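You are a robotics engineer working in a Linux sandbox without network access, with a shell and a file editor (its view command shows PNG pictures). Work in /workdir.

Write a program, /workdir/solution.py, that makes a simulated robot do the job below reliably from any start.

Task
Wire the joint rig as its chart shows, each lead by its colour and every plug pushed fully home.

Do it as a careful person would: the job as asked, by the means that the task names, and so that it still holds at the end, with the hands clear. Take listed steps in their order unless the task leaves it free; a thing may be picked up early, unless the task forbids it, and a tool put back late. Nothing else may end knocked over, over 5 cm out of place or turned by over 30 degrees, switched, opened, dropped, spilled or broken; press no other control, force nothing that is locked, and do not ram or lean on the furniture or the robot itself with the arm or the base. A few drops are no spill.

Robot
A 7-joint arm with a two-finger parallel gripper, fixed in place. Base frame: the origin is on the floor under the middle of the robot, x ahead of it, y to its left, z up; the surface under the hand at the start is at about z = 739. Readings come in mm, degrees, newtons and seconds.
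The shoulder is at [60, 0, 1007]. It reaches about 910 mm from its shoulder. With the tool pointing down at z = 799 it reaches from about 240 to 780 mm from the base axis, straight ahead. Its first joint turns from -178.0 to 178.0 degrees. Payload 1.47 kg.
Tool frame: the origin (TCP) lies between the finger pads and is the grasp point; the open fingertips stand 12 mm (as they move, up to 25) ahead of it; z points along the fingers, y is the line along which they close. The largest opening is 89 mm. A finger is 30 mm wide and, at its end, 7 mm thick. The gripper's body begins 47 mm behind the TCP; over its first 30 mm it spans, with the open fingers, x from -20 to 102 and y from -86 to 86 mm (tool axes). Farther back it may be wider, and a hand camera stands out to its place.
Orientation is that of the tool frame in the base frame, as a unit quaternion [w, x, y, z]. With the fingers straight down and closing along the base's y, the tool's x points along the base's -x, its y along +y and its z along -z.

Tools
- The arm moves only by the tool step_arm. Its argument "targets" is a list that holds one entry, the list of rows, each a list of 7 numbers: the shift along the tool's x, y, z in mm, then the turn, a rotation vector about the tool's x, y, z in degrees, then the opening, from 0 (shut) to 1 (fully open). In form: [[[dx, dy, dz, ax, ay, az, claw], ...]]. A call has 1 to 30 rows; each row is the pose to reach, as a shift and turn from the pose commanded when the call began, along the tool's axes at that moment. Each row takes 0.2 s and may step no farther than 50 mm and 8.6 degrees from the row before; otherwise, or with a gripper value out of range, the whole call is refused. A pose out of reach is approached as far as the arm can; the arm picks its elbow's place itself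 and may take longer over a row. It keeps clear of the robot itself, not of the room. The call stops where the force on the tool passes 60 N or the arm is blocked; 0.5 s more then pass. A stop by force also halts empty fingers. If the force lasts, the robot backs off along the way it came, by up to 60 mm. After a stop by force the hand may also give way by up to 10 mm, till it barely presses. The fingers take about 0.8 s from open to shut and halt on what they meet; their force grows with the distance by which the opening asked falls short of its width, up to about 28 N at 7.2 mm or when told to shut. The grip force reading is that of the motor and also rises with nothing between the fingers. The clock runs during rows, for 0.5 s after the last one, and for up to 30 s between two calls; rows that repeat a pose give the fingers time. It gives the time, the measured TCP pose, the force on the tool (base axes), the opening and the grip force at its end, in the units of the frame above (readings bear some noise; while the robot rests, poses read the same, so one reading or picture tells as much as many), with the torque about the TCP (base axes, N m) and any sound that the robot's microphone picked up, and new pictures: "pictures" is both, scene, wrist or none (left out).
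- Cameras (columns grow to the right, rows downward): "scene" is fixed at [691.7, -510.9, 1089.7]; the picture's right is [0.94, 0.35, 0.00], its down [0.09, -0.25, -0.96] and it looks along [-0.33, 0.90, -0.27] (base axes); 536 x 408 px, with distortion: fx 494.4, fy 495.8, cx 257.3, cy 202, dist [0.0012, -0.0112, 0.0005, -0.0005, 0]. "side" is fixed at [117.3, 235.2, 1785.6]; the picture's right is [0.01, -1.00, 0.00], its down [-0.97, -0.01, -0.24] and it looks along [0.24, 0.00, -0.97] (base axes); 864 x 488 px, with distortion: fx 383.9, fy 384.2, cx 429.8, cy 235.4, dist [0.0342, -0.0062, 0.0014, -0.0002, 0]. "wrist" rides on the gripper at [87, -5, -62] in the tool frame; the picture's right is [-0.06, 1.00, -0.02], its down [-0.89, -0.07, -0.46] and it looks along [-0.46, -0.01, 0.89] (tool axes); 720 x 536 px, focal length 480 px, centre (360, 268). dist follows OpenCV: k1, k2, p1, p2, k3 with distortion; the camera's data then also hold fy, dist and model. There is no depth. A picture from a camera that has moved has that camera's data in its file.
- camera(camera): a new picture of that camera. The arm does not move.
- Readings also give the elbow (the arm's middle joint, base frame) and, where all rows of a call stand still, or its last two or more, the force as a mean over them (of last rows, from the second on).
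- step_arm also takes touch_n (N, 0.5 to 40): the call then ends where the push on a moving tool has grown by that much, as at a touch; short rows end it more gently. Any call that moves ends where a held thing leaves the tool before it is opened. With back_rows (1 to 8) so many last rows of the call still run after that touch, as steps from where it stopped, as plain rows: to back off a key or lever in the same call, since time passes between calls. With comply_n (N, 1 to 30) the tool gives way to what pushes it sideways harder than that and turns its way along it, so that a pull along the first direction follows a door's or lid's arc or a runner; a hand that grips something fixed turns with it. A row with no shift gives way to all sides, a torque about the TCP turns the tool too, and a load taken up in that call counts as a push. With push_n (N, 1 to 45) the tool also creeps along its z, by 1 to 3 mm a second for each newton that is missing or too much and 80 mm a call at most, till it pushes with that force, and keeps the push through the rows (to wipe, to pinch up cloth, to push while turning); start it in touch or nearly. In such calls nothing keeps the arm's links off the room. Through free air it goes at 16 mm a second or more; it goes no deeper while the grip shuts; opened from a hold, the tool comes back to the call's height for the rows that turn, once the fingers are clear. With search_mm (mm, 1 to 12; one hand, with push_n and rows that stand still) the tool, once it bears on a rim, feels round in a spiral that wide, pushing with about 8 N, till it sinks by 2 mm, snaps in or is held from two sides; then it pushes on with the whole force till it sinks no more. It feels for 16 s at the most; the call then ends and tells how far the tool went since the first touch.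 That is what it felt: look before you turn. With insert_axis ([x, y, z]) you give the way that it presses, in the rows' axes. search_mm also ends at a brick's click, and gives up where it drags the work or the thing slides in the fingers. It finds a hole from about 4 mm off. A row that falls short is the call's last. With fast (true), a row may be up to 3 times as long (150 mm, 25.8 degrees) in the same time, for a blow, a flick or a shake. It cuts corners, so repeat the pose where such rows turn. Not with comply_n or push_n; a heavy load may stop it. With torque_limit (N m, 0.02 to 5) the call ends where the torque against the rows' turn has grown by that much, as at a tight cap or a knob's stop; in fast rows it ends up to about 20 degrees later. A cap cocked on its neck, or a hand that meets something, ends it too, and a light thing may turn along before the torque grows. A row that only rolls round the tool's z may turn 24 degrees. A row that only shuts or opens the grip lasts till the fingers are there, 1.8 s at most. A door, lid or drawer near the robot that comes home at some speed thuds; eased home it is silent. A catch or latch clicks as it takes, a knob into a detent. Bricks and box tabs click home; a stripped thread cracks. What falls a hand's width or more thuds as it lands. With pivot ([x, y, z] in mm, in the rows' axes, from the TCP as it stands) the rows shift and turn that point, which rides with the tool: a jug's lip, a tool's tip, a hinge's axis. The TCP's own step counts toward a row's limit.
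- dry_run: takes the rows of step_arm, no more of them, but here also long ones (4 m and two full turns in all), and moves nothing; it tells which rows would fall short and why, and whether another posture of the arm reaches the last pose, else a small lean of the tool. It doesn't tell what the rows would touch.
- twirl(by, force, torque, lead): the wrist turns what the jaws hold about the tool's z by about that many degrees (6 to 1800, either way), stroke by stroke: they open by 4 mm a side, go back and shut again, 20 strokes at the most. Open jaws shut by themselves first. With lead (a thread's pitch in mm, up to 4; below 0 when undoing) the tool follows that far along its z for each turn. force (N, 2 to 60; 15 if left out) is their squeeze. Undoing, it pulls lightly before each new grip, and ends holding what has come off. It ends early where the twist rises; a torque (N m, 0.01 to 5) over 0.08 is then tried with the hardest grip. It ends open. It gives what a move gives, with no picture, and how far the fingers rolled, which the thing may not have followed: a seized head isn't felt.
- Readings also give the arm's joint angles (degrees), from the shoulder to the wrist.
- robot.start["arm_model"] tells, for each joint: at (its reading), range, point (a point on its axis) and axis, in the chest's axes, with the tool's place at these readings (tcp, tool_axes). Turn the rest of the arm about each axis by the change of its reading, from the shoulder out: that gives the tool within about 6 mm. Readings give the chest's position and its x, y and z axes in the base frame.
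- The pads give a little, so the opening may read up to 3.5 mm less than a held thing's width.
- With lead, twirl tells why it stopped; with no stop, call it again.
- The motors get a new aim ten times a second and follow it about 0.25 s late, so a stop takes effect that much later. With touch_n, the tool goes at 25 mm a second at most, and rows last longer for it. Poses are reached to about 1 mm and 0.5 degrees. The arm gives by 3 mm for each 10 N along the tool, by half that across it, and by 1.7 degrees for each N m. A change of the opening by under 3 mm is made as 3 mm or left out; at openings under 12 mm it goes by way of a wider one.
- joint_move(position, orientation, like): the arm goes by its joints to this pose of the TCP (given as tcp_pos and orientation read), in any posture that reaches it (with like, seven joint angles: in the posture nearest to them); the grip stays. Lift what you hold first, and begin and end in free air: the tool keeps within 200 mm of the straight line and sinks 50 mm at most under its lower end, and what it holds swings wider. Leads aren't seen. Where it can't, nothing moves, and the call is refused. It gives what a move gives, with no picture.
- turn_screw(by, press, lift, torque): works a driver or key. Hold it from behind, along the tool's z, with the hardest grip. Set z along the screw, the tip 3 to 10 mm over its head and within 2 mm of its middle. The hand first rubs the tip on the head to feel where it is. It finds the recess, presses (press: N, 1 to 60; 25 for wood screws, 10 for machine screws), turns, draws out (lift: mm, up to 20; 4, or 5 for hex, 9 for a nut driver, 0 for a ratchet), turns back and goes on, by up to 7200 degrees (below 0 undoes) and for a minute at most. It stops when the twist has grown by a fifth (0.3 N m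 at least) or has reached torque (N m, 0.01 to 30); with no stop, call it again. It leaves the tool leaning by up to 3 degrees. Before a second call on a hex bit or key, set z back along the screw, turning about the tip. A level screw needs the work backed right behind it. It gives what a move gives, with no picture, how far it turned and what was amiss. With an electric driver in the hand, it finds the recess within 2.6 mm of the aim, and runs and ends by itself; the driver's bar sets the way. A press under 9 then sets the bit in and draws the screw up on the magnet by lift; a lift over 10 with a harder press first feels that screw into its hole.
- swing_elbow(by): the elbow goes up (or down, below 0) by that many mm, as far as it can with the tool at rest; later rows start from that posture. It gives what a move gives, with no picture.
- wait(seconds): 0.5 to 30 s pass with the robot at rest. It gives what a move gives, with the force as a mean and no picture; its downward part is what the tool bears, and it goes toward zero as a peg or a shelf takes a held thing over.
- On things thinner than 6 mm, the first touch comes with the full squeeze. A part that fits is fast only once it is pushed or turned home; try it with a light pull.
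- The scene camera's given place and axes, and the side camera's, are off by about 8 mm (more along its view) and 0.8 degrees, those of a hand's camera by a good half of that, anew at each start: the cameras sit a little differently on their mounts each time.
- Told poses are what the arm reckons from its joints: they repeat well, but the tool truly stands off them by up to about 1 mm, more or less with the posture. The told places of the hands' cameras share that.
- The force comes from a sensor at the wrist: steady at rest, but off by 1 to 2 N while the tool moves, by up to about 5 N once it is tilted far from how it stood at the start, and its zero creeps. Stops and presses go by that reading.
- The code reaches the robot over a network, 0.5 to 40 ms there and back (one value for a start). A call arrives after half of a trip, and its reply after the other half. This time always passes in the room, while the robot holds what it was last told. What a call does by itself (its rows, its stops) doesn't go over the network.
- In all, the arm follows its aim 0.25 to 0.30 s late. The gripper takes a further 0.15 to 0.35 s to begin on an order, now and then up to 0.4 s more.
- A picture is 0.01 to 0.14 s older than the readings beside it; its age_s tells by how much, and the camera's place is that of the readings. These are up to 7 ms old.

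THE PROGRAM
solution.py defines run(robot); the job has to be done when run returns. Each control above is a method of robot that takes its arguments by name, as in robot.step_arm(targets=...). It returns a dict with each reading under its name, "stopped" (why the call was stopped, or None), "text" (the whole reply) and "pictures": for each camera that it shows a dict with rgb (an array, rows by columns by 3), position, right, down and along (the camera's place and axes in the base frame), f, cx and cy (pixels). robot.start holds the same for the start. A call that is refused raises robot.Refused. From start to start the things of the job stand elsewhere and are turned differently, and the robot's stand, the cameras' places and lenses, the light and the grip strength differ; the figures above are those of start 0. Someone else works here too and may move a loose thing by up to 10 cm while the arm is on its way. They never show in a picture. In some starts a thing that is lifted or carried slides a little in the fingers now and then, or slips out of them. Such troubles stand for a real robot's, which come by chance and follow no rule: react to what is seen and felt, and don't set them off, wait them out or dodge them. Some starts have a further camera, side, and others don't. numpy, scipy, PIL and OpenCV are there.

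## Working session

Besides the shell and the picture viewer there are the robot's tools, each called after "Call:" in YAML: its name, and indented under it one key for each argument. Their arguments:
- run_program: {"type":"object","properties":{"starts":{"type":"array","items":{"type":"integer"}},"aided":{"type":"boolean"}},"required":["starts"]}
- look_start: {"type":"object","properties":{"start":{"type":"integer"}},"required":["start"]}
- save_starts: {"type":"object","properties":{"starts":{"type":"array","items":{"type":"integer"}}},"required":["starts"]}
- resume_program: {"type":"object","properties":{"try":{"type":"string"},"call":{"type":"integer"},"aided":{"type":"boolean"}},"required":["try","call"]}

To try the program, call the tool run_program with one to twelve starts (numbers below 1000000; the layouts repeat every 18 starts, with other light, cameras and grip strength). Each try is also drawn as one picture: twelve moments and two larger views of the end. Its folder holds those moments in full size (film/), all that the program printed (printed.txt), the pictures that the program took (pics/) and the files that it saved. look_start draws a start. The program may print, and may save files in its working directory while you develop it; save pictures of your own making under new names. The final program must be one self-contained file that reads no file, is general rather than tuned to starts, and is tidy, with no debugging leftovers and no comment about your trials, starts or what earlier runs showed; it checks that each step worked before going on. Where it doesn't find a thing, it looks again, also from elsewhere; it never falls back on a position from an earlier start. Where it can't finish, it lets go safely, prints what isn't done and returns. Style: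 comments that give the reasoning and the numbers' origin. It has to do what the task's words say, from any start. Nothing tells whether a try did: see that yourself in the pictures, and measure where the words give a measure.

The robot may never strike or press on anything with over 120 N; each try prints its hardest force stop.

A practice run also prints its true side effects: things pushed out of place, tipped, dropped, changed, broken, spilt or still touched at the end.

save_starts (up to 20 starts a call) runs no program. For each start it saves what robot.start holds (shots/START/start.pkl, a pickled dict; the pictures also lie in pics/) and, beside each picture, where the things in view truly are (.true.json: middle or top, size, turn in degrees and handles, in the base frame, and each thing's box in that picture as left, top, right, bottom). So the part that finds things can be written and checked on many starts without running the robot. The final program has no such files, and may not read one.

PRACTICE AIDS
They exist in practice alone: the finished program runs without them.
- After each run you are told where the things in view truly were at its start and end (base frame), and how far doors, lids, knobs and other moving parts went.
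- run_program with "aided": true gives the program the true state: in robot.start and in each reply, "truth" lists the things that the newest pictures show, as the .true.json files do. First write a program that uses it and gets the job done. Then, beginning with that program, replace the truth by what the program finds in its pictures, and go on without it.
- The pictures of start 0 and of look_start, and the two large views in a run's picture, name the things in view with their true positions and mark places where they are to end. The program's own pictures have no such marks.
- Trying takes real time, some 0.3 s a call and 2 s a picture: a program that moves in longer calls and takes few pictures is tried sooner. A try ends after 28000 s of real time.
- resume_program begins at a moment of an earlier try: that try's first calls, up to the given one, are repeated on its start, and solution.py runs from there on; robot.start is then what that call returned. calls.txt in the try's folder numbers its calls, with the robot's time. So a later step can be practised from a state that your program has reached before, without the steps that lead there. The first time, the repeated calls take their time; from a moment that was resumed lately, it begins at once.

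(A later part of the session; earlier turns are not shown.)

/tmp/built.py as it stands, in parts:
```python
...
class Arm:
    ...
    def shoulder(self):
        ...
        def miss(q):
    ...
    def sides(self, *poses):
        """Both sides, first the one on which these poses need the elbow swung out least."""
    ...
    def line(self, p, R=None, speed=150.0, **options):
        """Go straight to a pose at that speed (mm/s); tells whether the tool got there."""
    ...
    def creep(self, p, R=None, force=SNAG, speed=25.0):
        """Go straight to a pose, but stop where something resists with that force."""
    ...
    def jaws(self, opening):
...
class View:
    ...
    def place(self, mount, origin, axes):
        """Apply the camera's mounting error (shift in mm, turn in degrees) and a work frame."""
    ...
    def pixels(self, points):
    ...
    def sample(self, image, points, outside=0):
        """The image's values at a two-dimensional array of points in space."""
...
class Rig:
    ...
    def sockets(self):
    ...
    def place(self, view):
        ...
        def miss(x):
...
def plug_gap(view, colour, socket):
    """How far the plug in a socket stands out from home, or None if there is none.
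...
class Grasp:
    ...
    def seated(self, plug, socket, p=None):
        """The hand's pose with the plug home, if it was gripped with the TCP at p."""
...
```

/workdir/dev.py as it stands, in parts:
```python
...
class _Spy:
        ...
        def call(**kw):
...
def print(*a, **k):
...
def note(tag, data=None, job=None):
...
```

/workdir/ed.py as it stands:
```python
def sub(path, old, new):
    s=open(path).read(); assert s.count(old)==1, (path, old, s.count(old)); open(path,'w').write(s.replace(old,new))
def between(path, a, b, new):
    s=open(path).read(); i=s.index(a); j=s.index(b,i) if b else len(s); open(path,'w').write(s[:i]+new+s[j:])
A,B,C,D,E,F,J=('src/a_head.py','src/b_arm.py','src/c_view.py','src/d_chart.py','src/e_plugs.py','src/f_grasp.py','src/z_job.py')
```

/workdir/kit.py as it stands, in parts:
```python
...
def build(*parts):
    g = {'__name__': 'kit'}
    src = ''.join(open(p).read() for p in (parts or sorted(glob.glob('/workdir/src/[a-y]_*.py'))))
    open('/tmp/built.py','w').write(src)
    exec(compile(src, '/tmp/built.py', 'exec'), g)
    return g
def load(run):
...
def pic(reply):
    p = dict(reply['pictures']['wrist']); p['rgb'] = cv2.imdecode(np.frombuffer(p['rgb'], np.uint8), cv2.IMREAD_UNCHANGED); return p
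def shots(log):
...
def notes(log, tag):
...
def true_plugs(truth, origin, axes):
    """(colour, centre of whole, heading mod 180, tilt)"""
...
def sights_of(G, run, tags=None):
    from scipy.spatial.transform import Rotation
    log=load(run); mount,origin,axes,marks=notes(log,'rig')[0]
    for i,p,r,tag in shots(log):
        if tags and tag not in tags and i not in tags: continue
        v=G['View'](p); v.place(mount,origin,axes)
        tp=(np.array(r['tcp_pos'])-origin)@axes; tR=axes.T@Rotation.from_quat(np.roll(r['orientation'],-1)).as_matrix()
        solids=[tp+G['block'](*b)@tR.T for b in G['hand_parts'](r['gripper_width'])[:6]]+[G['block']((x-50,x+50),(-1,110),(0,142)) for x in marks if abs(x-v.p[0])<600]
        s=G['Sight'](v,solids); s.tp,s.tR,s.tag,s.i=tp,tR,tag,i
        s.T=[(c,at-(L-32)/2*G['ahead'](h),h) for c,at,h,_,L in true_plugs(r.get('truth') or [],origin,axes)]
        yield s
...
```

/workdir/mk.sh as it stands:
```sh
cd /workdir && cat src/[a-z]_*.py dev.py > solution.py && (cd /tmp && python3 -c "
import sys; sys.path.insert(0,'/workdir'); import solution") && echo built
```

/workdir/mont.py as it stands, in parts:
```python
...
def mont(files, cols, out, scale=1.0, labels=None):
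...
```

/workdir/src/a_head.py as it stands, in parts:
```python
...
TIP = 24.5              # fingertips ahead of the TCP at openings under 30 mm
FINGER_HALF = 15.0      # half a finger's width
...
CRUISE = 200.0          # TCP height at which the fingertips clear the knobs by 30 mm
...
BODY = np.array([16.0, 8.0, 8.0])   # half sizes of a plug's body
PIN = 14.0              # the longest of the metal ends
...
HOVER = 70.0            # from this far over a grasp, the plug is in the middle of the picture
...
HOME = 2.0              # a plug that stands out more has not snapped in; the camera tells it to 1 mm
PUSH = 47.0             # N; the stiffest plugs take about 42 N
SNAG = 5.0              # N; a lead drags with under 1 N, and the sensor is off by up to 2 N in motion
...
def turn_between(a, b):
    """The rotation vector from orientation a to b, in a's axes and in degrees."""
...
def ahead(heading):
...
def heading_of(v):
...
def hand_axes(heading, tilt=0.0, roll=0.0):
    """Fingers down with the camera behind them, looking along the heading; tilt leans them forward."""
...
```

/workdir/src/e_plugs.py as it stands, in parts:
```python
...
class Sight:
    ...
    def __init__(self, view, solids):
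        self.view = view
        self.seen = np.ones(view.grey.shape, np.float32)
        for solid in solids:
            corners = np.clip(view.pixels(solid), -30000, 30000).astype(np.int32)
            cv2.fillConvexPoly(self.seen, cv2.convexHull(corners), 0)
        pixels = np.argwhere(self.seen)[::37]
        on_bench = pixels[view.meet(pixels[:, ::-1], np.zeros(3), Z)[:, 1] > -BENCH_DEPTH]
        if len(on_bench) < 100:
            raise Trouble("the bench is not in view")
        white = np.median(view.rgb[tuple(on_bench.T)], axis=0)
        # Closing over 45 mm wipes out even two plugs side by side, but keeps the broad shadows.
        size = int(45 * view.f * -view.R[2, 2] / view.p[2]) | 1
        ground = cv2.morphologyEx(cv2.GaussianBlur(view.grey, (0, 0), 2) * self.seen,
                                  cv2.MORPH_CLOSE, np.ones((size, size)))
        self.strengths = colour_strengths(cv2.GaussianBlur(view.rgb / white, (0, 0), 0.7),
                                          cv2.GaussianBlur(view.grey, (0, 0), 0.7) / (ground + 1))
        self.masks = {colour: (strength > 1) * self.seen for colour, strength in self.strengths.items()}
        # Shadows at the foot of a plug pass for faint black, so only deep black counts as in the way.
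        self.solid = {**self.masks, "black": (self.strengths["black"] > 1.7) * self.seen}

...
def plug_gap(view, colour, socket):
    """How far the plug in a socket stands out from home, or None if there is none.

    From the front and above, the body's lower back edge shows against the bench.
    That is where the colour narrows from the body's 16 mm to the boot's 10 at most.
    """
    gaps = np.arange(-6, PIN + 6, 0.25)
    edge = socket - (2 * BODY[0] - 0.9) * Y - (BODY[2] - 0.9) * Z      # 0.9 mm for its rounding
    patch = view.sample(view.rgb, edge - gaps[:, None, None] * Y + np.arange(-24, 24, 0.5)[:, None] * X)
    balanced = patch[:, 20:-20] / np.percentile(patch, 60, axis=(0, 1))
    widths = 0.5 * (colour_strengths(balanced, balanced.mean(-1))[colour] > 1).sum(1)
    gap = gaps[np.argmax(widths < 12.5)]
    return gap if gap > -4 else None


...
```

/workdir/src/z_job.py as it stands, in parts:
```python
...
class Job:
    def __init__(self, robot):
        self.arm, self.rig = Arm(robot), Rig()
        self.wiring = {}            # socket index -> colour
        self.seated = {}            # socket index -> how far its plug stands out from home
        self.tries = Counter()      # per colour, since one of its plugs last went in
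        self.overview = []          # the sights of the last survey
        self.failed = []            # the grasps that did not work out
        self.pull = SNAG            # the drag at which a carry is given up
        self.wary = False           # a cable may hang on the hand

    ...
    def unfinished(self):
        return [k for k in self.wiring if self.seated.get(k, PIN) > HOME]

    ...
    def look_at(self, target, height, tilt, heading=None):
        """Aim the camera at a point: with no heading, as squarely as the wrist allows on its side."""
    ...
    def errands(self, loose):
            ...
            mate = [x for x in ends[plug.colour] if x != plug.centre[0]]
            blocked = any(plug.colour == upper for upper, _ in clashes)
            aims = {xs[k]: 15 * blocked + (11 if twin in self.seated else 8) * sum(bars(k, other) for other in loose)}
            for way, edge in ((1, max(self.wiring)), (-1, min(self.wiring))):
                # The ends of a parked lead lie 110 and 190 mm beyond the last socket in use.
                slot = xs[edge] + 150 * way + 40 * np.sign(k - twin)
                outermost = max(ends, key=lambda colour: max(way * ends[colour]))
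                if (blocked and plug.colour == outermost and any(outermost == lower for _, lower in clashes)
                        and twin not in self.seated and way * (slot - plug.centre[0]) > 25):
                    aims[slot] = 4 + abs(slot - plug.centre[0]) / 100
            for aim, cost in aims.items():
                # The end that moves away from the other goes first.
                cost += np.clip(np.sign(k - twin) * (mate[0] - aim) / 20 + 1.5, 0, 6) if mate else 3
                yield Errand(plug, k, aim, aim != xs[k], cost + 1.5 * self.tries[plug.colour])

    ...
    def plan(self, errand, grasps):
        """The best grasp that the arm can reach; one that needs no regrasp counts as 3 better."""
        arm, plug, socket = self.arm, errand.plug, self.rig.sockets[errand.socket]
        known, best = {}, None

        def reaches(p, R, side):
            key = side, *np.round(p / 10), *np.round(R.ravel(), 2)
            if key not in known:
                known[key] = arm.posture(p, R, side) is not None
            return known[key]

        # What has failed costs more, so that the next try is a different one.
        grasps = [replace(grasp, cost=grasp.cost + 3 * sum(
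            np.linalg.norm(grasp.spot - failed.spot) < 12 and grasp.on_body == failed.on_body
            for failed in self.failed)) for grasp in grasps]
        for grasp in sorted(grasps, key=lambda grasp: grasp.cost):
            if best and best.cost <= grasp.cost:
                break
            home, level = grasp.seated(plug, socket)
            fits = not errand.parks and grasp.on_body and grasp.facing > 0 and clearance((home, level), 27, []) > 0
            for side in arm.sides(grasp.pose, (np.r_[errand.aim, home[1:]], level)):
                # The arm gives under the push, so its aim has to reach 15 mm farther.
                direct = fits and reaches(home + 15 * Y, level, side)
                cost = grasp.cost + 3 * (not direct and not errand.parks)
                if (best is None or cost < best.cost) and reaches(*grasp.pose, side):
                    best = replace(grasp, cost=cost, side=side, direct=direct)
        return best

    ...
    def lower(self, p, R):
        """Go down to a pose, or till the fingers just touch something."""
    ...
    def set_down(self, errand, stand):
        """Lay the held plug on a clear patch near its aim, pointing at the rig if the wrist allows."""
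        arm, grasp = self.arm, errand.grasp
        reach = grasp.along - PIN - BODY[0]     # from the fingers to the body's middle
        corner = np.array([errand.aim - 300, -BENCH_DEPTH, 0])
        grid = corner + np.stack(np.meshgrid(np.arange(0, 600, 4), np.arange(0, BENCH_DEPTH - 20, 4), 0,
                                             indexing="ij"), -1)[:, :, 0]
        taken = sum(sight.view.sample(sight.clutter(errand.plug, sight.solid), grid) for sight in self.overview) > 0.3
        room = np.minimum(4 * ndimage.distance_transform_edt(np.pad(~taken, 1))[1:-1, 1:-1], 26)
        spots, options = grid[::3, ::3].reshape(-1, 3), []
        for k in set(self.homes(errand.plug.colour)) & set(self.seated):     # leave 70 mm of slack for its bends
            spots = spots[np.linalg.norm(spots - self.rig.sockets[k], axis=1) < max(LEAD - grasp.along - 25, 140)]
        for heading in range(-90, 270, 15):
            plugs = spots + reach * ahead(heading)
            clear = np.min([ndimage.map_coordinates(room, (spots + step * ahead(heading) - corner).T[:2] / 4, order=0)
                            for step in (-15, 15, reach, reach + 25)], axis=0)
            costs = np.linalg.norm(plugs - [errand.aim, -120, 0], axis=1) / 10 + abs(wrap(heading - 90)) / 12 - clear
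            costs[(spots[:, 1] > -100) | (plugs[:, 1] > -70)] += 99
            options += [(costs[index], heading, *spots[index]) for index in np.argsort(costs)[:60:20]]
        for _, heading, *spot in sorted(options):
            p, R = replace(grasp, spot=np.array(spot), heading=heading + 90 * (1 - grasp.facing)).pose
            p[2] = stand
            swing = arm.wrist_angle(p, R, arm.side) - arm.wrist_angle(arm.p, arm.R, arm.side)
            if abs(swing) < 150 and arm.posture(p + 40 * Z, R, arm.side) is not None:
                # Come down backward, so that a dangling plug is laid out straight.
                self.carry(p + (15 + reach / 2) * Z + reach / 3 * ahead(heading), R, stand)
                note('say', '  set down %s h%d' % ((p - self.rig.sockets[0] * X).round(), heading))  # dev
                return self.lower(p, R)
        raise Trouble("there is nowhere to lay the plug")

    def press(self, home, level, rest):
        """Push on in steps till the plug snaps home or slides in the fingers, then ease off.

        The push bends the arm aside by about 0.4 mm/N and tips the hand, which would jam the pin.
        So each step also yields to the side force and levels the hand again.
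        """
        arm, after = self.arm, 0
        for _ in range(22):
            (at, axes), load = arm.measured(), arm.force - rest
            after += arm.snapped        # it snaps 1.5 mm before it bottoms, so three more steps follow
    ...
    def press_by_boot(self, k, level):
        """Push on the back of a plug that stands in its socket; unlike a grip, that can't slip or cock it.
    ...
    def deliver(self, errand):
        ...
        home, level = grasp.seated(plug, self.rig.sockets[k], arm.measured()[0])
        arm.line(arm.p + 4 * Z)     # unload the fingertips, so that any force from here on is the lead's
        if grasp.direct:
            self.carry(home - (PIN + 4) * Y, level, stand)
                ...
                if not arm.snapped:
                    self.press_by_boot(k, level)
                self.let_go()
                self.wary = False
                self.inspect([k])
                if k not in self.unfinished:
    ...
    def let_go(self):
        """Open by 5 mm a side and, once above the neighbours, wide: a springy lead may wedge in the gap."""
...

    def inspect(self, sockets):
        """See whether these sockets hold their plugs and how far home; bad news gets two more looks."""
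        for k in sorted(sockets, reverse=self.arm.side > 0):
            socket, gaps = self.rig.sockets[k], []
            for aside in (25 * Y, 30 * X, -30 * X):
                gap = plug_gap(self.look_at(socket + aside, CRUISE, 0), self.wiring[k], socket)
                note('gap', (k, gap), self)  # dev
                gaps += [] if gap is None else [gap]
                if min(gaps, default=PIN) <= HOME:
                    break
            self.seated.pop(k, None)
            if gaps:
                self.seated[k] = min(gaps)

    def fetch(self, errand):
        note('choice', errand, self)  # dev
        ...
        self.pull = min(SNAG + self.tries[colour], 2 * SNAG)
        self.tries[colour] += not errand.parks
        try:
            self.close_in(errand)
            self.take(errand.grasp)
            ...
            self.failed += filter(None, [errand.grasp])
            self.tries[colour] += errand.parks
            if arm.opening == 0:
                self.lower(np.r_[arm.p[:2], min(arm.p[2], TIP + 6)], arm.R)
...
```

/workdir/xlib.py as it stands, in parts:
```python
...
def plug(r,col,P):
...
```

```bash
cd /workdir && cat > pics.py <<'EOF'
"""pics.py cols scale RUN:call[,call...] ... : last wrist picture at or before each call"""
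import sys
from kit import *
from mont import mont
ims=[]
for a in sys.argv[3:]:
    run,calls=a.split(':'); n=0; P=[]
    for name,kw,r in load(run)[1:]:
        if name=='note':
            if kw=='resumed': n=r[1]
            continue
        n+=1
        if r.get('pictures',{}).get('wrist'): P.append((n,r))
    for c in map(int,calls.split(',')):
        n,r=[x for x in P if x[0]<=c][-1]
        im=cv2.cvtColor(pic(r)['rgb'],cv2.COLOR_RGB2BGR); cv2.putText(im,run[9:]+':'+str(n),(10,30),0,1,(0,0,255),2); ims.append(im)
if os.path.exists('v/a.png'): os.remove('v/a.png')
mont(ims,int(sys.argv[1]),'v/a.png',float(sys.argv[2]))
EOF
sed -n '/^ 351/,/^ 395/p' runs/021_start1805/trace.txt | cut -c1-130; python3 pics.py 3 0.7 021_start1805:380,382,384,474,628,715 021_start5409:162,488 021_start7210:272
```

```text
 351   621s survey 4 of 4 log 417
 351   621s choice yellow (360.6 -57.5 8.0) h138 p-0 s1.73 c0.00 -> 3   total3.7 body38 h123 t8 o34 f1 side1 cost1.0 direct
 356   632s   hover yellow (360.9 -59.2 10.1) h136 p-10 s0.93 c0.00 body38 h136 t6 o27 f1 side1 cost0.3 direct
 359   640s   took w16.0 dz0.0
 365   656s   touch -4.7
 373   663s   press 8 (0.9 0.7 -0.0) F (0.6 -20.2 2.2) None w16.0 
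 381   679s gap 3 None
 383   680s gap 3 None
 385   682s gap 3 None
 393   694s survey 3 of 4 log 468
 393   694s choice blue (283.2 -40.9 8.0) h107 p-0 s1.67 c0.00 -> 5   total0.0 body38 h107 t8 o27 f1 side1 cost0.0 direct
 398   704s   hover blue (283.4 -41.7 8.0) h106 p-0 s1.71 c0.00 body38 h106 t8 o27 f1 side1 cost1.7 direct
 401   712s   took w16.0 dz0.0
 407   723s   touch -5.6
 415   731s   press 8 (0.5 0.2 0.1) F (0.8 -19.1 1.9) None w16.0 
 422   745s gap 5 0.0
 430   758s survey 2 of 3 log 512
 430   758s choice black (143.5 -69.9 8.0) h66 p-0 s1.74 c0.00 -> 2   total0.0 body38 h66 t8 o27 f1 side-1 cost0.0 direct
 437   773s   hover black (143.3 -69.2 8.0) h66 p-0 s1.75 c0.00 body38 h66 t8 o27 f1 side-1 cost0.0 direct
 440   780s   took w16.0 dz0.0
 445   790s   touch -5.8
 453   797s   press 8 (0.6 0.1 0.1) F (2.7 -19.2 2.5) None w16.0 
 460   811s gap 2 0.75
 468   822s survey 2 of 2 log 557
 468   822s choice yellow (235.6 -32.2 8.0) h58 p0 s1.62 c0.00 -> 3   total4.0 body38 h73 t8 o34 f1 side-1 cost1.3 direct
 474   834s   hover yellow (235.4 -32.3 8.0) h60 p-0 s1.61 c0.00 body38 h75 t8 o34 f1 side-1 cost2.1 direct
 477   841s   took w16.0 dz0.0
 480   844s ## Trouble with the yellow lead: something held the hand back.
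 487   864s gap 1 None
 489   866s gap 1 None
 491   868s gap 1 None
 493   870s gap 3 None
 495   872s gap 3 None
 497   873s gap 3 None
 505   884s survey 1 of 2 log 604
 505   884s choice yellow (234.4 -27.1 8.0) h63 p-0 s1.61 c0.00 -> 3   total10.3 body38 h78 t8 o34 f1 side-1 cost4.3 direct
 511   895s   hover yellow (233.8 -27.4 8.0) h64 p-0 s1.57 c0.00 CABLE69 h61 t8 o18 f1 side-1 cost4.6 RELOCATE
 518   909s ## Trouble with the yellow lead: something is under the fingers.
 524   925s gap 1 None
 526   927s gap 1 None
 528   929s gap 1 None
 530   931s gap 3 None
 532   933s gap 3 None
 534   934s gap 3 None
 542   945s survey 1 of 2 log 650
 542   945s choice yellow (233.6 -26.5 8.0) h65 p0 s1.61 c0.00 -> 3   total11.5 body38 h80 t8 o34 f1 side-1 cost4.0 direct
 548   954s   hover yellow (234.0 -26.7 8.0) h63 p-0 s1.56 c0.00 body38 h78 t16 o34 f1 side-1 cost5.4 direct
 551   961s   took w16.0 dz0.0
 554   964s ## Trouble with the yellow lead: something held the hand back.
 561   985s gap 1 None
 563   987s gap 1 None
 565   988s gap 1 None
 567   990s gap 3 None
 569   992s gap 3 None
 571   994s gap 3 None
 579  1006s survey 1 of 2 log 697
 579  1006s choice yellow (232.7 -27.4 8.0) h67 p-0 s1.62 c0.00 -> 3   total15.6 CABLE89 h49 t8 o18 f1 side-1 cost6.6 RELOCATE
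 585  1020s   took w3.6 dz0.0
 590  1031s   set down [ 270. -192.   27.] h90
 603  1063s survey 1 of 2 log 725
 603  1063s choice yellow (146.2 -123.8 8.0) h153 p-0 s1.71 c0.01 -> 1   total15.0 CABLE69 h144 t0 o18 f1 side1 cost4.5 RELOCATE
 610  1081s   took w3.2 dz0.0
 614  1091s   set down [ 100. -129.   25.] h105
 628  1118s survey 1 of 2 log 754
 628  1118s choice yellow (73.6 -91.8 8.0) h141 p-0 s1.76 c0.00 -> 1   total12.3 body38 h141 t16 o27 f1 side-1 cost0.3 direct
 635  1133s   hover yellow (74.3 -93.3 10.2) h139 p-7 s0.93 c0.00 body38 h139 t9 o27 f1 side-1 cost0.3 direct
 638  1140s   took w16.0 dz0.0
 643  1149s   touch -13.5
 645  1152s   entered False
 648  1157s   touch -6.2
 649  1170s   press -4 (-0.5 0.0 1.6) F (0.8 -0.5 -0.5) snap w16.0 stopped
 652  1173s   press 3 (0.4 -0.6 0.2) F (3.0 -12.6 0.9) None w16.0 
 661  1189s gap 1 0.5
 669  1201s survey 0 of 1 log 805
 701  1246s survey 1 of 1 log 838
 701  1246s choice yellow (232.7 3.8 8.0) h447 p0 s0.00 c1.00 -> 3  BURIED46 total5.8 CABLE79 h444 t8 o18 f1 side-1 cost4.3 RELOCA
 707  1259s ## Trouble with the yellow lead: something is under the fingers.
 713  1275s gap 1 0.5
 715  1277s gap 3 0.75
 717  1279s gap 0 0.0
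 719  1281s gap 1 0.5
 721  1285s gap 2 0.75
 723  1286s gap 3 0.5
 725  1288s gap 5 -0.75
 727  1290s gap 6 -0.5
 729  1293s gap 7 0.25
 731  1295s gap 8 0.0
 733  1296s gap 9 -0.75
 735  1298s gap 10 -0.75
 737  1302s ## END gaps 0:0.0 1:0.5 2:0.8 3:0.5 5:-0.8 6:-0.5 7:0.2 8:0.0 9:-0.8 10:-0.8
 737  1302s ## real 1300 s, cpu 78 s, calls 737
```

View /workdir/v/a.png

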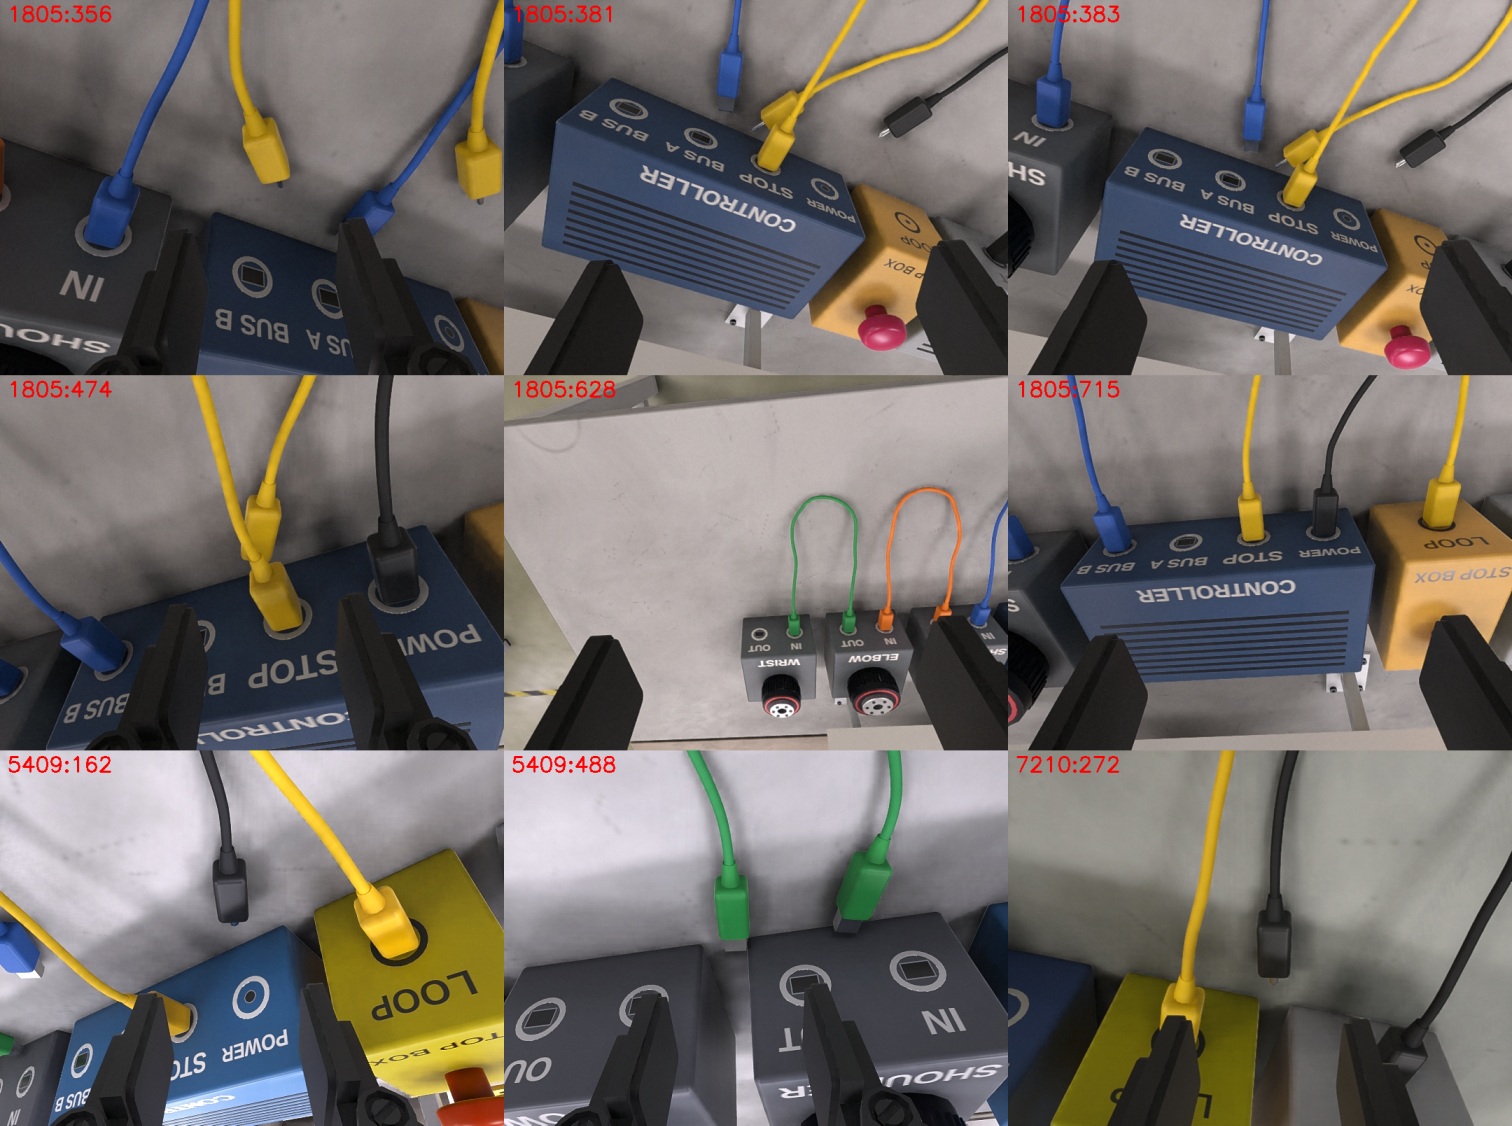

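```bash
cd /workdir && cat > rolls.py <<'EOF'
import sys
from kit import *
for run in sys.argv[1:]:
    run=run.replace('runs/','')
    log=load(run); mount,origin,axes,marks=notes(log,'rig')[0]; n=0; T=[]; out=[]
    for name,kw,r in log[1:]:
        if name!='note':
            n+=1
            if r.get('pictures',{}).get('wrist'): T=T[-3:]+[true_plugs(r.get('truth') or [],origin,axes)]
        elif kw=='survey':
            for p in r:
                c=[t for tt in T for t in tt if t[0]==p['colour'] and np.linalg.norm((t[1]-p['centre'])[:2])<14]
                if c:
                    d=(c[0][2]-p['heading']+180)%360-180
                    if abs(d)>12 or abs((c[0][3] or 0)-90)>20: out.append('%d:%s d%.0f t%s z%.0f'%(n,p['colour'][:3],d,c[0][3],c[0][1][2]))
    print(run,*out,sep=' | ')
EOF
python3 rolls.py runs/01[47]_* runs/02[01]_*; python3 - <<'EOF'
from kit import *
for run in ('020_start1','020_start2'):
    log=load(run)
    for name,kw,r in log[::-1]:
        if name!='note' and sum(t['name']=='yellow plug' for t in r.get('truth') or [])==2:
            print(*[{k:v for k,v in t.items() if k!='box'} for t in r['truth'] if t['name']=='yellow plug'],sep='\n'); break
EOF
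```

```text
014_start3
014_start8 | 59:gre d27 t90 z7 | 170:gre d97 t90 z7 | 194:gre d97 t90 z7 | 217:gre d71 t90 z7 | 264:gre d175 t90 z7
017_start16
017_start3
017_start6
017_start8
020_start0
020_start1 | 467:yel d21 t90 z8 | 507:yel d17 t90 z8
020_start16
020_start2 | 391:yel d-180 t90 z8
020_start4
020_start6
021_start10812
021_start12613
021_start14414
021_start16215
021_start18017
021_start1805
021_start3607
021_start5409
021_start7210
021_start9011
{'name': 'yellow plug', 'centre': [299.0, 646.0, 785.0], 'size': [16.0, 16.0, 46.0], 'yaw': -51.0, 'tilt': 91, 'foot_top_z': [776.0, 793.0]}
{'name': 'yellow plug', 'centre': [383.0, 541.0, 785.0], 'size': [16.0, 16.0, 46.0], 'yaw': -161.0, 'tilt': 90, 'foot_top_z': [777.0, 793.0]}
{'name': 'yellow plug', 'centre': [226.0, 656.0, 774.0], 'size': [16.0, 16.0, 46.0], 'yaw': 131.0, 'tilt': 90, 'foot_top_z': [766.0, 783.0]}
{'name': 'yellow plug', 'centre': [314.0, 555.0, 774.0], 'size': [16.0, 16.0, 46.0], 'yaw': -49.0, 'tilt': 90, 'foot_top_z': [766.0, 783.0]}
```

```bash
cd /workdir && cut -c1-130 runs/014_start8/trace.txt | grep -v survey | head -24; python3 - <<'EOF'
from kit import *
from mont import mont
G=build(); ims=[]
for run,colour,lo,hi in (('014_start8','green',20,270),('020_start2','yellow',360,420),('020_start1','yellow',440,520)):
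    log=load(run); mount,origin,axes,marks=notes(log,'rig')[0]; n=0; last=-99
    for name,kw,r in log[1:]:
        if name=='note': continue
        n+=1
        if lo<=n<=hi and r.get('pictures',{}).get('wrist'):
            v=G['View'](pic(r)); v.place(mount,origin,axes)
            for c,at,h,tl,L in true_plugs(r.get('truth') or [],origin,axes):
                px=v.pixels(at)
                if c==colour and at[2]<20 and 150<px[0]<570 and 60<px[1]<340:
                    s=40*v.f/((at-v.p)@v.R[:,2]); M=np.array([[2*s/180,0,px[0]-s],[0,2*s/180,px[1]-s]])
                    im=cv2.warpAffine(v.rgb[...,::-1].copy(),M,(180,180),flags=cv2.INTER_CUBIC|cv2.WARP_INVERSE_MAP); cv2.putText(im,'%d h%.0f u%.0f'%(n,h,at[0]-min(marks)),(2,14),0,0.5,(0,0,255),1); ims.append(im)
print(len(ims)); mont(ims[:50],10,'v/a.png')
EOF
```

```text
  22    34s rig shoulder (428.7 -563.8 225.3) yaw 51 scatter 0.48
  35    56s choice orange (656.9 -121.5 8.0) h34 p-0 s1.77 c0.00 -> 7 body h34 t8 o27 f1 side-1 cost0.0 direct
  41    67s   hover orange (656.0 -122.2 8.0) h35 p-0 s1.76 c0.00 body h35 t8 o27 f1 side-1 cost0.0 direct
  44    74s   took w15.9 dz0.0
  49    92s   push (-0.4 0.9 1.2) snap 
  59   107s choice orange (692.8 -190.9 8.0) h13 p-0 s1.75 c0.00 -> 8 body h13 t8 o27 f1 side-1 cost0.0 direct
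  65   119s   hover orange (691.8 -191.1 8.0) h13 p-0 s1.71 c0.00 body h13 t8 o27 f1 side-1 cost0.0 direct
  68   126s   took w15.9 dz0.0
  73   143s   push (-0.2 0.6 0.6) snap 
  85   160s choice black (90.4 -152.8 8.0) h26 p-0 s1.67 c0.00 -> 0 body h26 t8 o27 f1 side-1 cost0.0 direct
  90   170s   hover black (90.1 -153.1 8.0) h26 p-0 s1.74 c0.00 body h26 t8 o27 f1 side-1 cost0.0 direct
  93   176s   took w15.9 dz0.0
  97   190s   push (-0.9 0.7 0.9) snap 
 107   206s choice black (123.3 -175.9 8.0) h28 p-0 s1.67 c0.00 -> 2 body h28 t8 o27 f1 side-1 cost0.0 direct
 113   217s   hover black (122.7 -176.4 8.0) h28 p-0 s1.74 c0.00 body h28 t8 o27 f1 side-1 cost0.0 direct
 116   224s   took w15.9 dz0.0
 120   238s   push (-0.6 0.6 1.0) snap 
 130   254s choice green (439.8 -159.6 8.0) h87 p-0 s1.66 c0.00 -> 9 body h87 t8 o27 f1 side1 cost1.7 direct
 135   270s   hover green (439.4 -159.9 8.0) h89 p-0 s1.71 c0.01 body h89 t8 o27 f1 side1 cost1.9 direct
 138   276s ## Trying again: something is under the fingers
 148   291s choice yellow (217.9 -58.4 8.0) h81 p-0 s1.76 c0.00 -> 1 body h81 t16 o22 f1 side-1 cost1.0 direct
 153   306s   hover yellow (218.0 -59.1 8.0) h81 p-0 s1.76 c0.00 body h81 t16 o22 f1 side-1 cost1.4 direct
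 156   313s   took w15.9 dz0.0
 160   328s   push (-1.1 0.9 1.0) snap 
44
```

View /workdir/v/a.png

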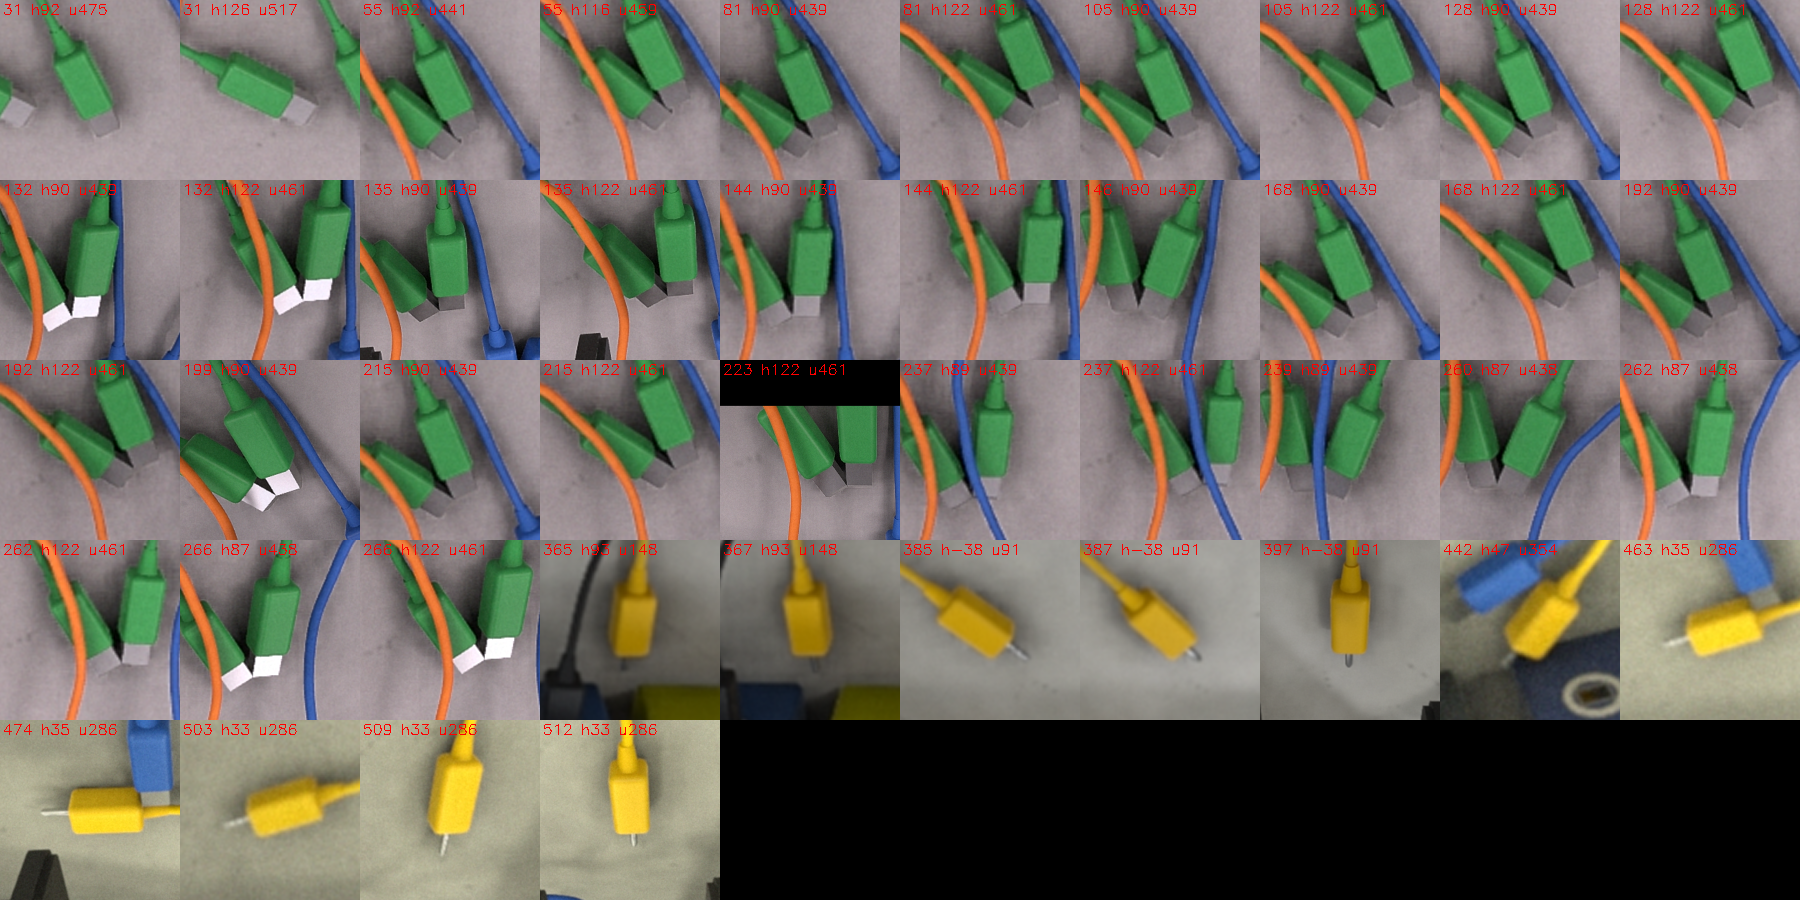

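```bash
cd /workdir && rm -rf old/src_v3 && cp -r src old/src_v3 && python3 - <<'EOF'
from ed import *
# ground estimate that leaves hidden pixels out
sub(E,'''        ground = cv2.morphologyEx(cv2.GaussianBlur(view.grey, (0, 0), 2) * self.seen,
                                  cv2.MORPH_CLOSE, np.ones((size, size)))
''','''        ground = cv2.dilate(cv2.GaussianBlur(view.grey, (0, 0), 2) * self.seen, np.ones((size, size)))
        ground = cv2.erode(ground + 255 * (1 - self.seen), np.ones((size, size)))
''')
sub(E,'''"""How far the plug in a socket stands out from home, or None if there is none.''','''"""How far the plug in a socket stands out from home; EMPTY if there is none, NaN if in doubt.''')
sub(E,'''    gap = gaps[np.argmax(widths < 12.5)]
    return gap if gap > -4 else None
''','''    gap = min(gaps[widths < 12.5], default=np.nan)
    return EMPTY if gap < -4 else gap
''')
sub(E,'gaps = np.arange(-6, PIN + 6, 0.25)','gaps = np.arange(-6, PIN, 0.25)')
sub(A,'PUSH = 47.0 ','EMPTY = 99.0            # stands for that distance where a socket has no plug\nPUSH = 47.0 ')
between(J,'    def inspect(self','    def fetch','''    def inspect(self, sockets):
        """See how far home the plugs are. Leads on the bench can mislead, so news takes two views."""
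        for k in sorted(sockets, reverse=self.arm.side > 0):
            socket, gaps = self.rig.sockets[k], [self.seated.get(k, EMPTY)]
            for aside in (25 * Y, 45 * X, 40 * Y - 45 * X):
                gap = plug_gap(self.look_at(socket + aside, CRUISE, 0), self.wiring[k], socket)
                note('gap', (k, gap), self)  # dev
                alike = [other for other in gaps if abs(gap - other) < 1.5]
                if alike:
                    self.seated[k] = min(gap, *alike)
                    break
                gaps.append(gap)
            self.seated = {k: gap for k, gap in self.seated.items() if gap != EMPTY}

''')
sub(J,'self.seated.get(k, PIN) > HOME','self.seated.get(k, EMPTY) > HOME')
sub(J,'''                    self.press_by_boot(k, level)
                self.let_go()
''','''                    self.press_by_boot(k, level)
                self.seated[k] = 0 if arm.snapped else 2 * HOME
                self.let_go()
''')
sub(J,'''        arm.line(arm.p + 4 * Z)     # unload the fingertips, so that any force from here on is the lead's
''','''        arm.line(arm.p + 4 * Z - 3 * Y)     # off the bench and the modules: any force now is the lead's
''')
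# parking within reach, twice at most
sub(J,'''        self.overview = [] ''','''        self.parked = Counter()     # per socket, how often its plug was put out of the way
        self.overview = [] ''')
sub(J,'''and twin not in self.seated and way * (slot - plug.centre[0]) > 25):''','''and twin not in self.seated and way * (slot - plug.centre[0]) > 25 + 60 * self.parked[k]):''')
sub(J,'''        self.tries[colour] += not errand.parks
''','''        self.tries[colour] += not errand.parks
        self.parked[errand.socket] += errand.parks
''')
sub(J,'''            self.tries[colour] += errand.parks
''','')
sub(J,'''            costs[(spots[:, 1] > -100) | (plugs[:, 1] > -70)] += 99
''','''            costs[(spots[:, 1] > -100) | (plugs[:, 1] > -70) | awkward] += 99
''')
sub(J,'''        for heading in range(-90, 270, 15):
            plugs =''','''        # Pointing down, the tool reaches from 180 to 720 mm ahead of the shoulder.
        awkward = np.abs(np.linalg.norm((spots - arm.shoulder)[:, :2], axis=1) - 475) > 255
        for heading in range(-90, 270, 15):
            plugs =''')
sub(J,'''                if (best is None or cost < best.cost) and reaches(*grasp.pose, side):''','''                if (best is None or cost < best.cost) and reaches(p, R, side) and reaches(p + HOVER * Z, R, side):''')
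sub(J,'''            home, level = grasp.seated(plug, socket)
''','''            (p, R), (home, level) = grasp.pose, grasp.seated(plug, socket)
''')
sub(J,'arm.sides(grasp.pose, (np','arm.sides((p, R), (np')
sub(J,'''    def press(self, home''','''    def roll_over(self, grasp, way):
        """Turn the plug that lies between the fingers onto its next face, holding it by its round boot.

        The hand rolls from 15 degrees one way to 55 the other, which is all that the bench allows.
        """
        def pose(roll, lift):
            R = hand_axes(heading, 0, roll * way)
            return boot + lift * Z - (TIP - 4) * R[:, 2], R

        arm, heading = self.arm, heading_of(-self.arm.R[:, 0])
        boot = arm.p + TIP * arm.R[:, 2] - (PIN + 2 * BODY[0] + FINGER_HALF + 3 - grasp.along) * ahead(heading)
        boot[2] = BODY[2]
        arm.jaws(22)
        arm.creep(*pose(0, 0))
        arm.jaws(14)
        self.lower(*pose(-15, 0))
        arm.jaws(0)
        note('say', '  boot w%.1f' % arm.width)  # dev
        if all(arm.creep(*pose(roll, 20)) for roll in (0, 30, 55)):
            self.lower(*pose(55, 3))
        note('say', '  rolled %s %s %s' % ((arm.p - pose(55, 3)[0]).round(1), turn_between(arm.R, pose(55, 3)[1]).round(), arm.joints))  # dev
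        arm.jaws(16)
        arm.creep(arm.p - 25 * arm.R[:, 2])
        arm.creep(*pose(0, 50))

    def press(self, home''')
EOF
sh mk.sh; grep -E "choice|gap" runs/021_start14414/trace.txt | cut -c1-120 | head -24
```

```text
built
  36    63s choice yellow (235.5 -69.5 8.0) h96 p-0 s1.73 c0.00 -> 3   total0.0 body38 h96 t8 o27 f1 side-1 cost0.0 dire
  62   109s gap 3 -0.25
  70   121s choice blue (414.3 -69.4 8.0) h117 p-0 s1.71 c0.00 -> 5   total0.0 body38 h117 t8 o27 f1 side1 cost0.0 direc
  97   178s gap 5 -0.5
 105   190s choice yellow (104.8 -27.7 8.0) h72 p-0 s1.67 c0.00 -> 1   total0.3 body38 h72 t16 o27 f1 side-1 cost0.3 dir
 134   244s gap 1 -0.25
 142   255s choice blue (451.8 -28.6 8.0) h115 p-0 s1.65 c0.00 -> 6   total0.7 body38 h115 t25 o27 f1 side1 cost0.7 dire
 170   310s gap 6 -0.5
 178   324s choice black (168.3 -118.0 8.0) h99 p-0 s1.67 c0.00 -> 2   total0.4 body38 h99 t8 o22 f1 side-1 cost0.4 dire
 204   376s gap 2 -0.25
 212   388s choice black (17.5 -159.8 8.0) h151 p-0 s1.69 c0.00 -> 0   total0.7 body38 h151 t25 o27 f1 side-1 cost0.7 di
 241   442s gap 0 0.0
 249   456s choice orange (713.7 -146.2 8.0) h56 p-0 s1.71 c0.00 -> 8 PARK  total5.6 body38 h56 t8 o27 f1 side1 cost0.0 
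 274   522s choice orange (696.4 -119.2 8.0) h119 p-0 s1.76 c0.00 -> 7 PARK  total5.0 body38 h119 t8 o27 f1 side1 cost0.
 300   580s choice green (602.0 -109.2 8.0) h93 p-0 s1.66 c0.00 -> 10   total0.0 body38 h93 t8 o27 f1 side1 cost0.0 dire
 332   634s gap 10 -1.0
 340   645s choice green (473.3 -127.4 8.0) h149 p-0 s1.61 c0.00 -> 9   total0.0 body38 h149 t8 o27 f1 side1 cost0.0 dir
 371   700s gap 9 -1.0
 379   712s choice orange (798.9 -119.8 8.0) h88 p-0 s1.72 c0.00 -> 7   total0.0 body38 h88 t8 o27 f1 side1 cost0.0 dire
 411   779s gap 7 -0.25
 419   790s choice orange (741.6 -136.2 8.0) h34 p-0 s1.74 c0.00 -> 8   total0.0 body38 h34 t8 o27 f1 side-1 cost0.0 dir
 450   859s gap 8 0.0
 453   864s gap 0 -0.5
 455   866s gap 1 0.0
```

```bash
cd /workdir && cat > t14.py <<'EOF'
"""black-plug detection in hover and survey pictures: old vs new"""
import sys
from kit import *
from multiprocessing import Pool
def work(run):
    res=[]
    for ver in ('old/src_v3','src'):
        G=build(*sorted(glob.glob('/workdir/'+ver+'/[a-y]_*.py'))); miss=[]; false=[]; tot=0
        log=load(run); start=next(i for i,l in enumerate(log) if l[1]=='survey')-12
        idx=[i for i,l in enumerate(log) if i>start and l[0]!='note' and l[2].get('pictures',{}).get('wrist') and not (log[i+1][1]=='gap')]
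        hover=[i for i in idx if log[i][2]['gripper_width']<60]
        for s in sights_of(G,run,set(hover+idx[::5])):
            s.masks={'black':s.masks['black']}
            T=[t for t in s.T if t[0]=='black']
            P=s.plugs
            for c,at,h in T:
                px=s.view.pixels(at)
                if at[2]<14 and 40<px[0]<680 and 60<px[1]<500 and s.view.sample(s.seen,(at+G['block']((-14,0,14),(-14,0,14),0))[None]).min()>0.9:
                    tot+=1
                    if not any(np.linalg.norm((p.centre-at)[:2])<6 for p in P): miss.append(s.i)
            for p in P:
                ray=G['unit'](p.centre-s.view.p)
                if not any(np.linalg.norm(np.cross(ray,at-s.view.p))<20 for c,at,h in T): false.append((s.i,round(float(p.score),2),int(p.centre[1])))
        res.append('%d miss %s false %s'%(tot,miss,false))
    return run+'\n  old '+res[0]+'\n  new '+res[1]
for r in Pool(2).imap(work,[a.replace('runs/','') for a in sys.argv[1:]]): print(r,flush=True)
EOF
OMP_NUM_THREADS=1 timeout 570 python3 t14.py 021_start5409 021_start7210 021_start1805 020_start4 020_start6 020_start2 021_start3607 021_start9011
```

```text
021_start5409
  old 16 miss [51, 140, 175, 188, 220, 318, 356] false [(88, 1.31, -75), (861, 1.41, -209)]
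  new 16 miss [51, 140, 175, 188, 220, 318, 356] false [(88, 1.31, -75), (861, 1.41, -209)]
021_start7210
  old 24 miss [93, 97, 184, 193, 272, 321, 594, 603, 623, 636, 683, 695] false [(241, 1.31, -93)]
  new 24 miss [93, 97, 184, 193, 272, 321, 594, 603, 623, 636, 683, 695] false [(241, 1.31, -93)]
021_start1805
  old 12 miss [] false [(602, 1.33, -45), (806, 1.35, -13)]
  new 12 miss [] false [(806, 1.3, -18)]
020_start4
  old 14 miss [] false [(448, 1.4, -70), (521, 1.31, -179), (524, 1.32, -178)]
  new 14 miss [] false [(448, 1.4, -70), (521, 1.31, -179), (524, 1.32, -178)]
020_start6
  old 18 miss [] false [(577, 1.33, -167)]
  new 18 miss [] false [(577, 1.34, -167), (612, 1.31, -187)]
020_start2
  old 7 miss [] false []
  new 7 miss [] false []
021_start3607
  old 14 miss [215] false []
  new 14 miss [] false []
021_start9011
  old 15 miss [609] false [(91, 1.32, -70), (603, 1.33, -69), (632, 1.34, -68)]
  new 15 miss [] false []
```

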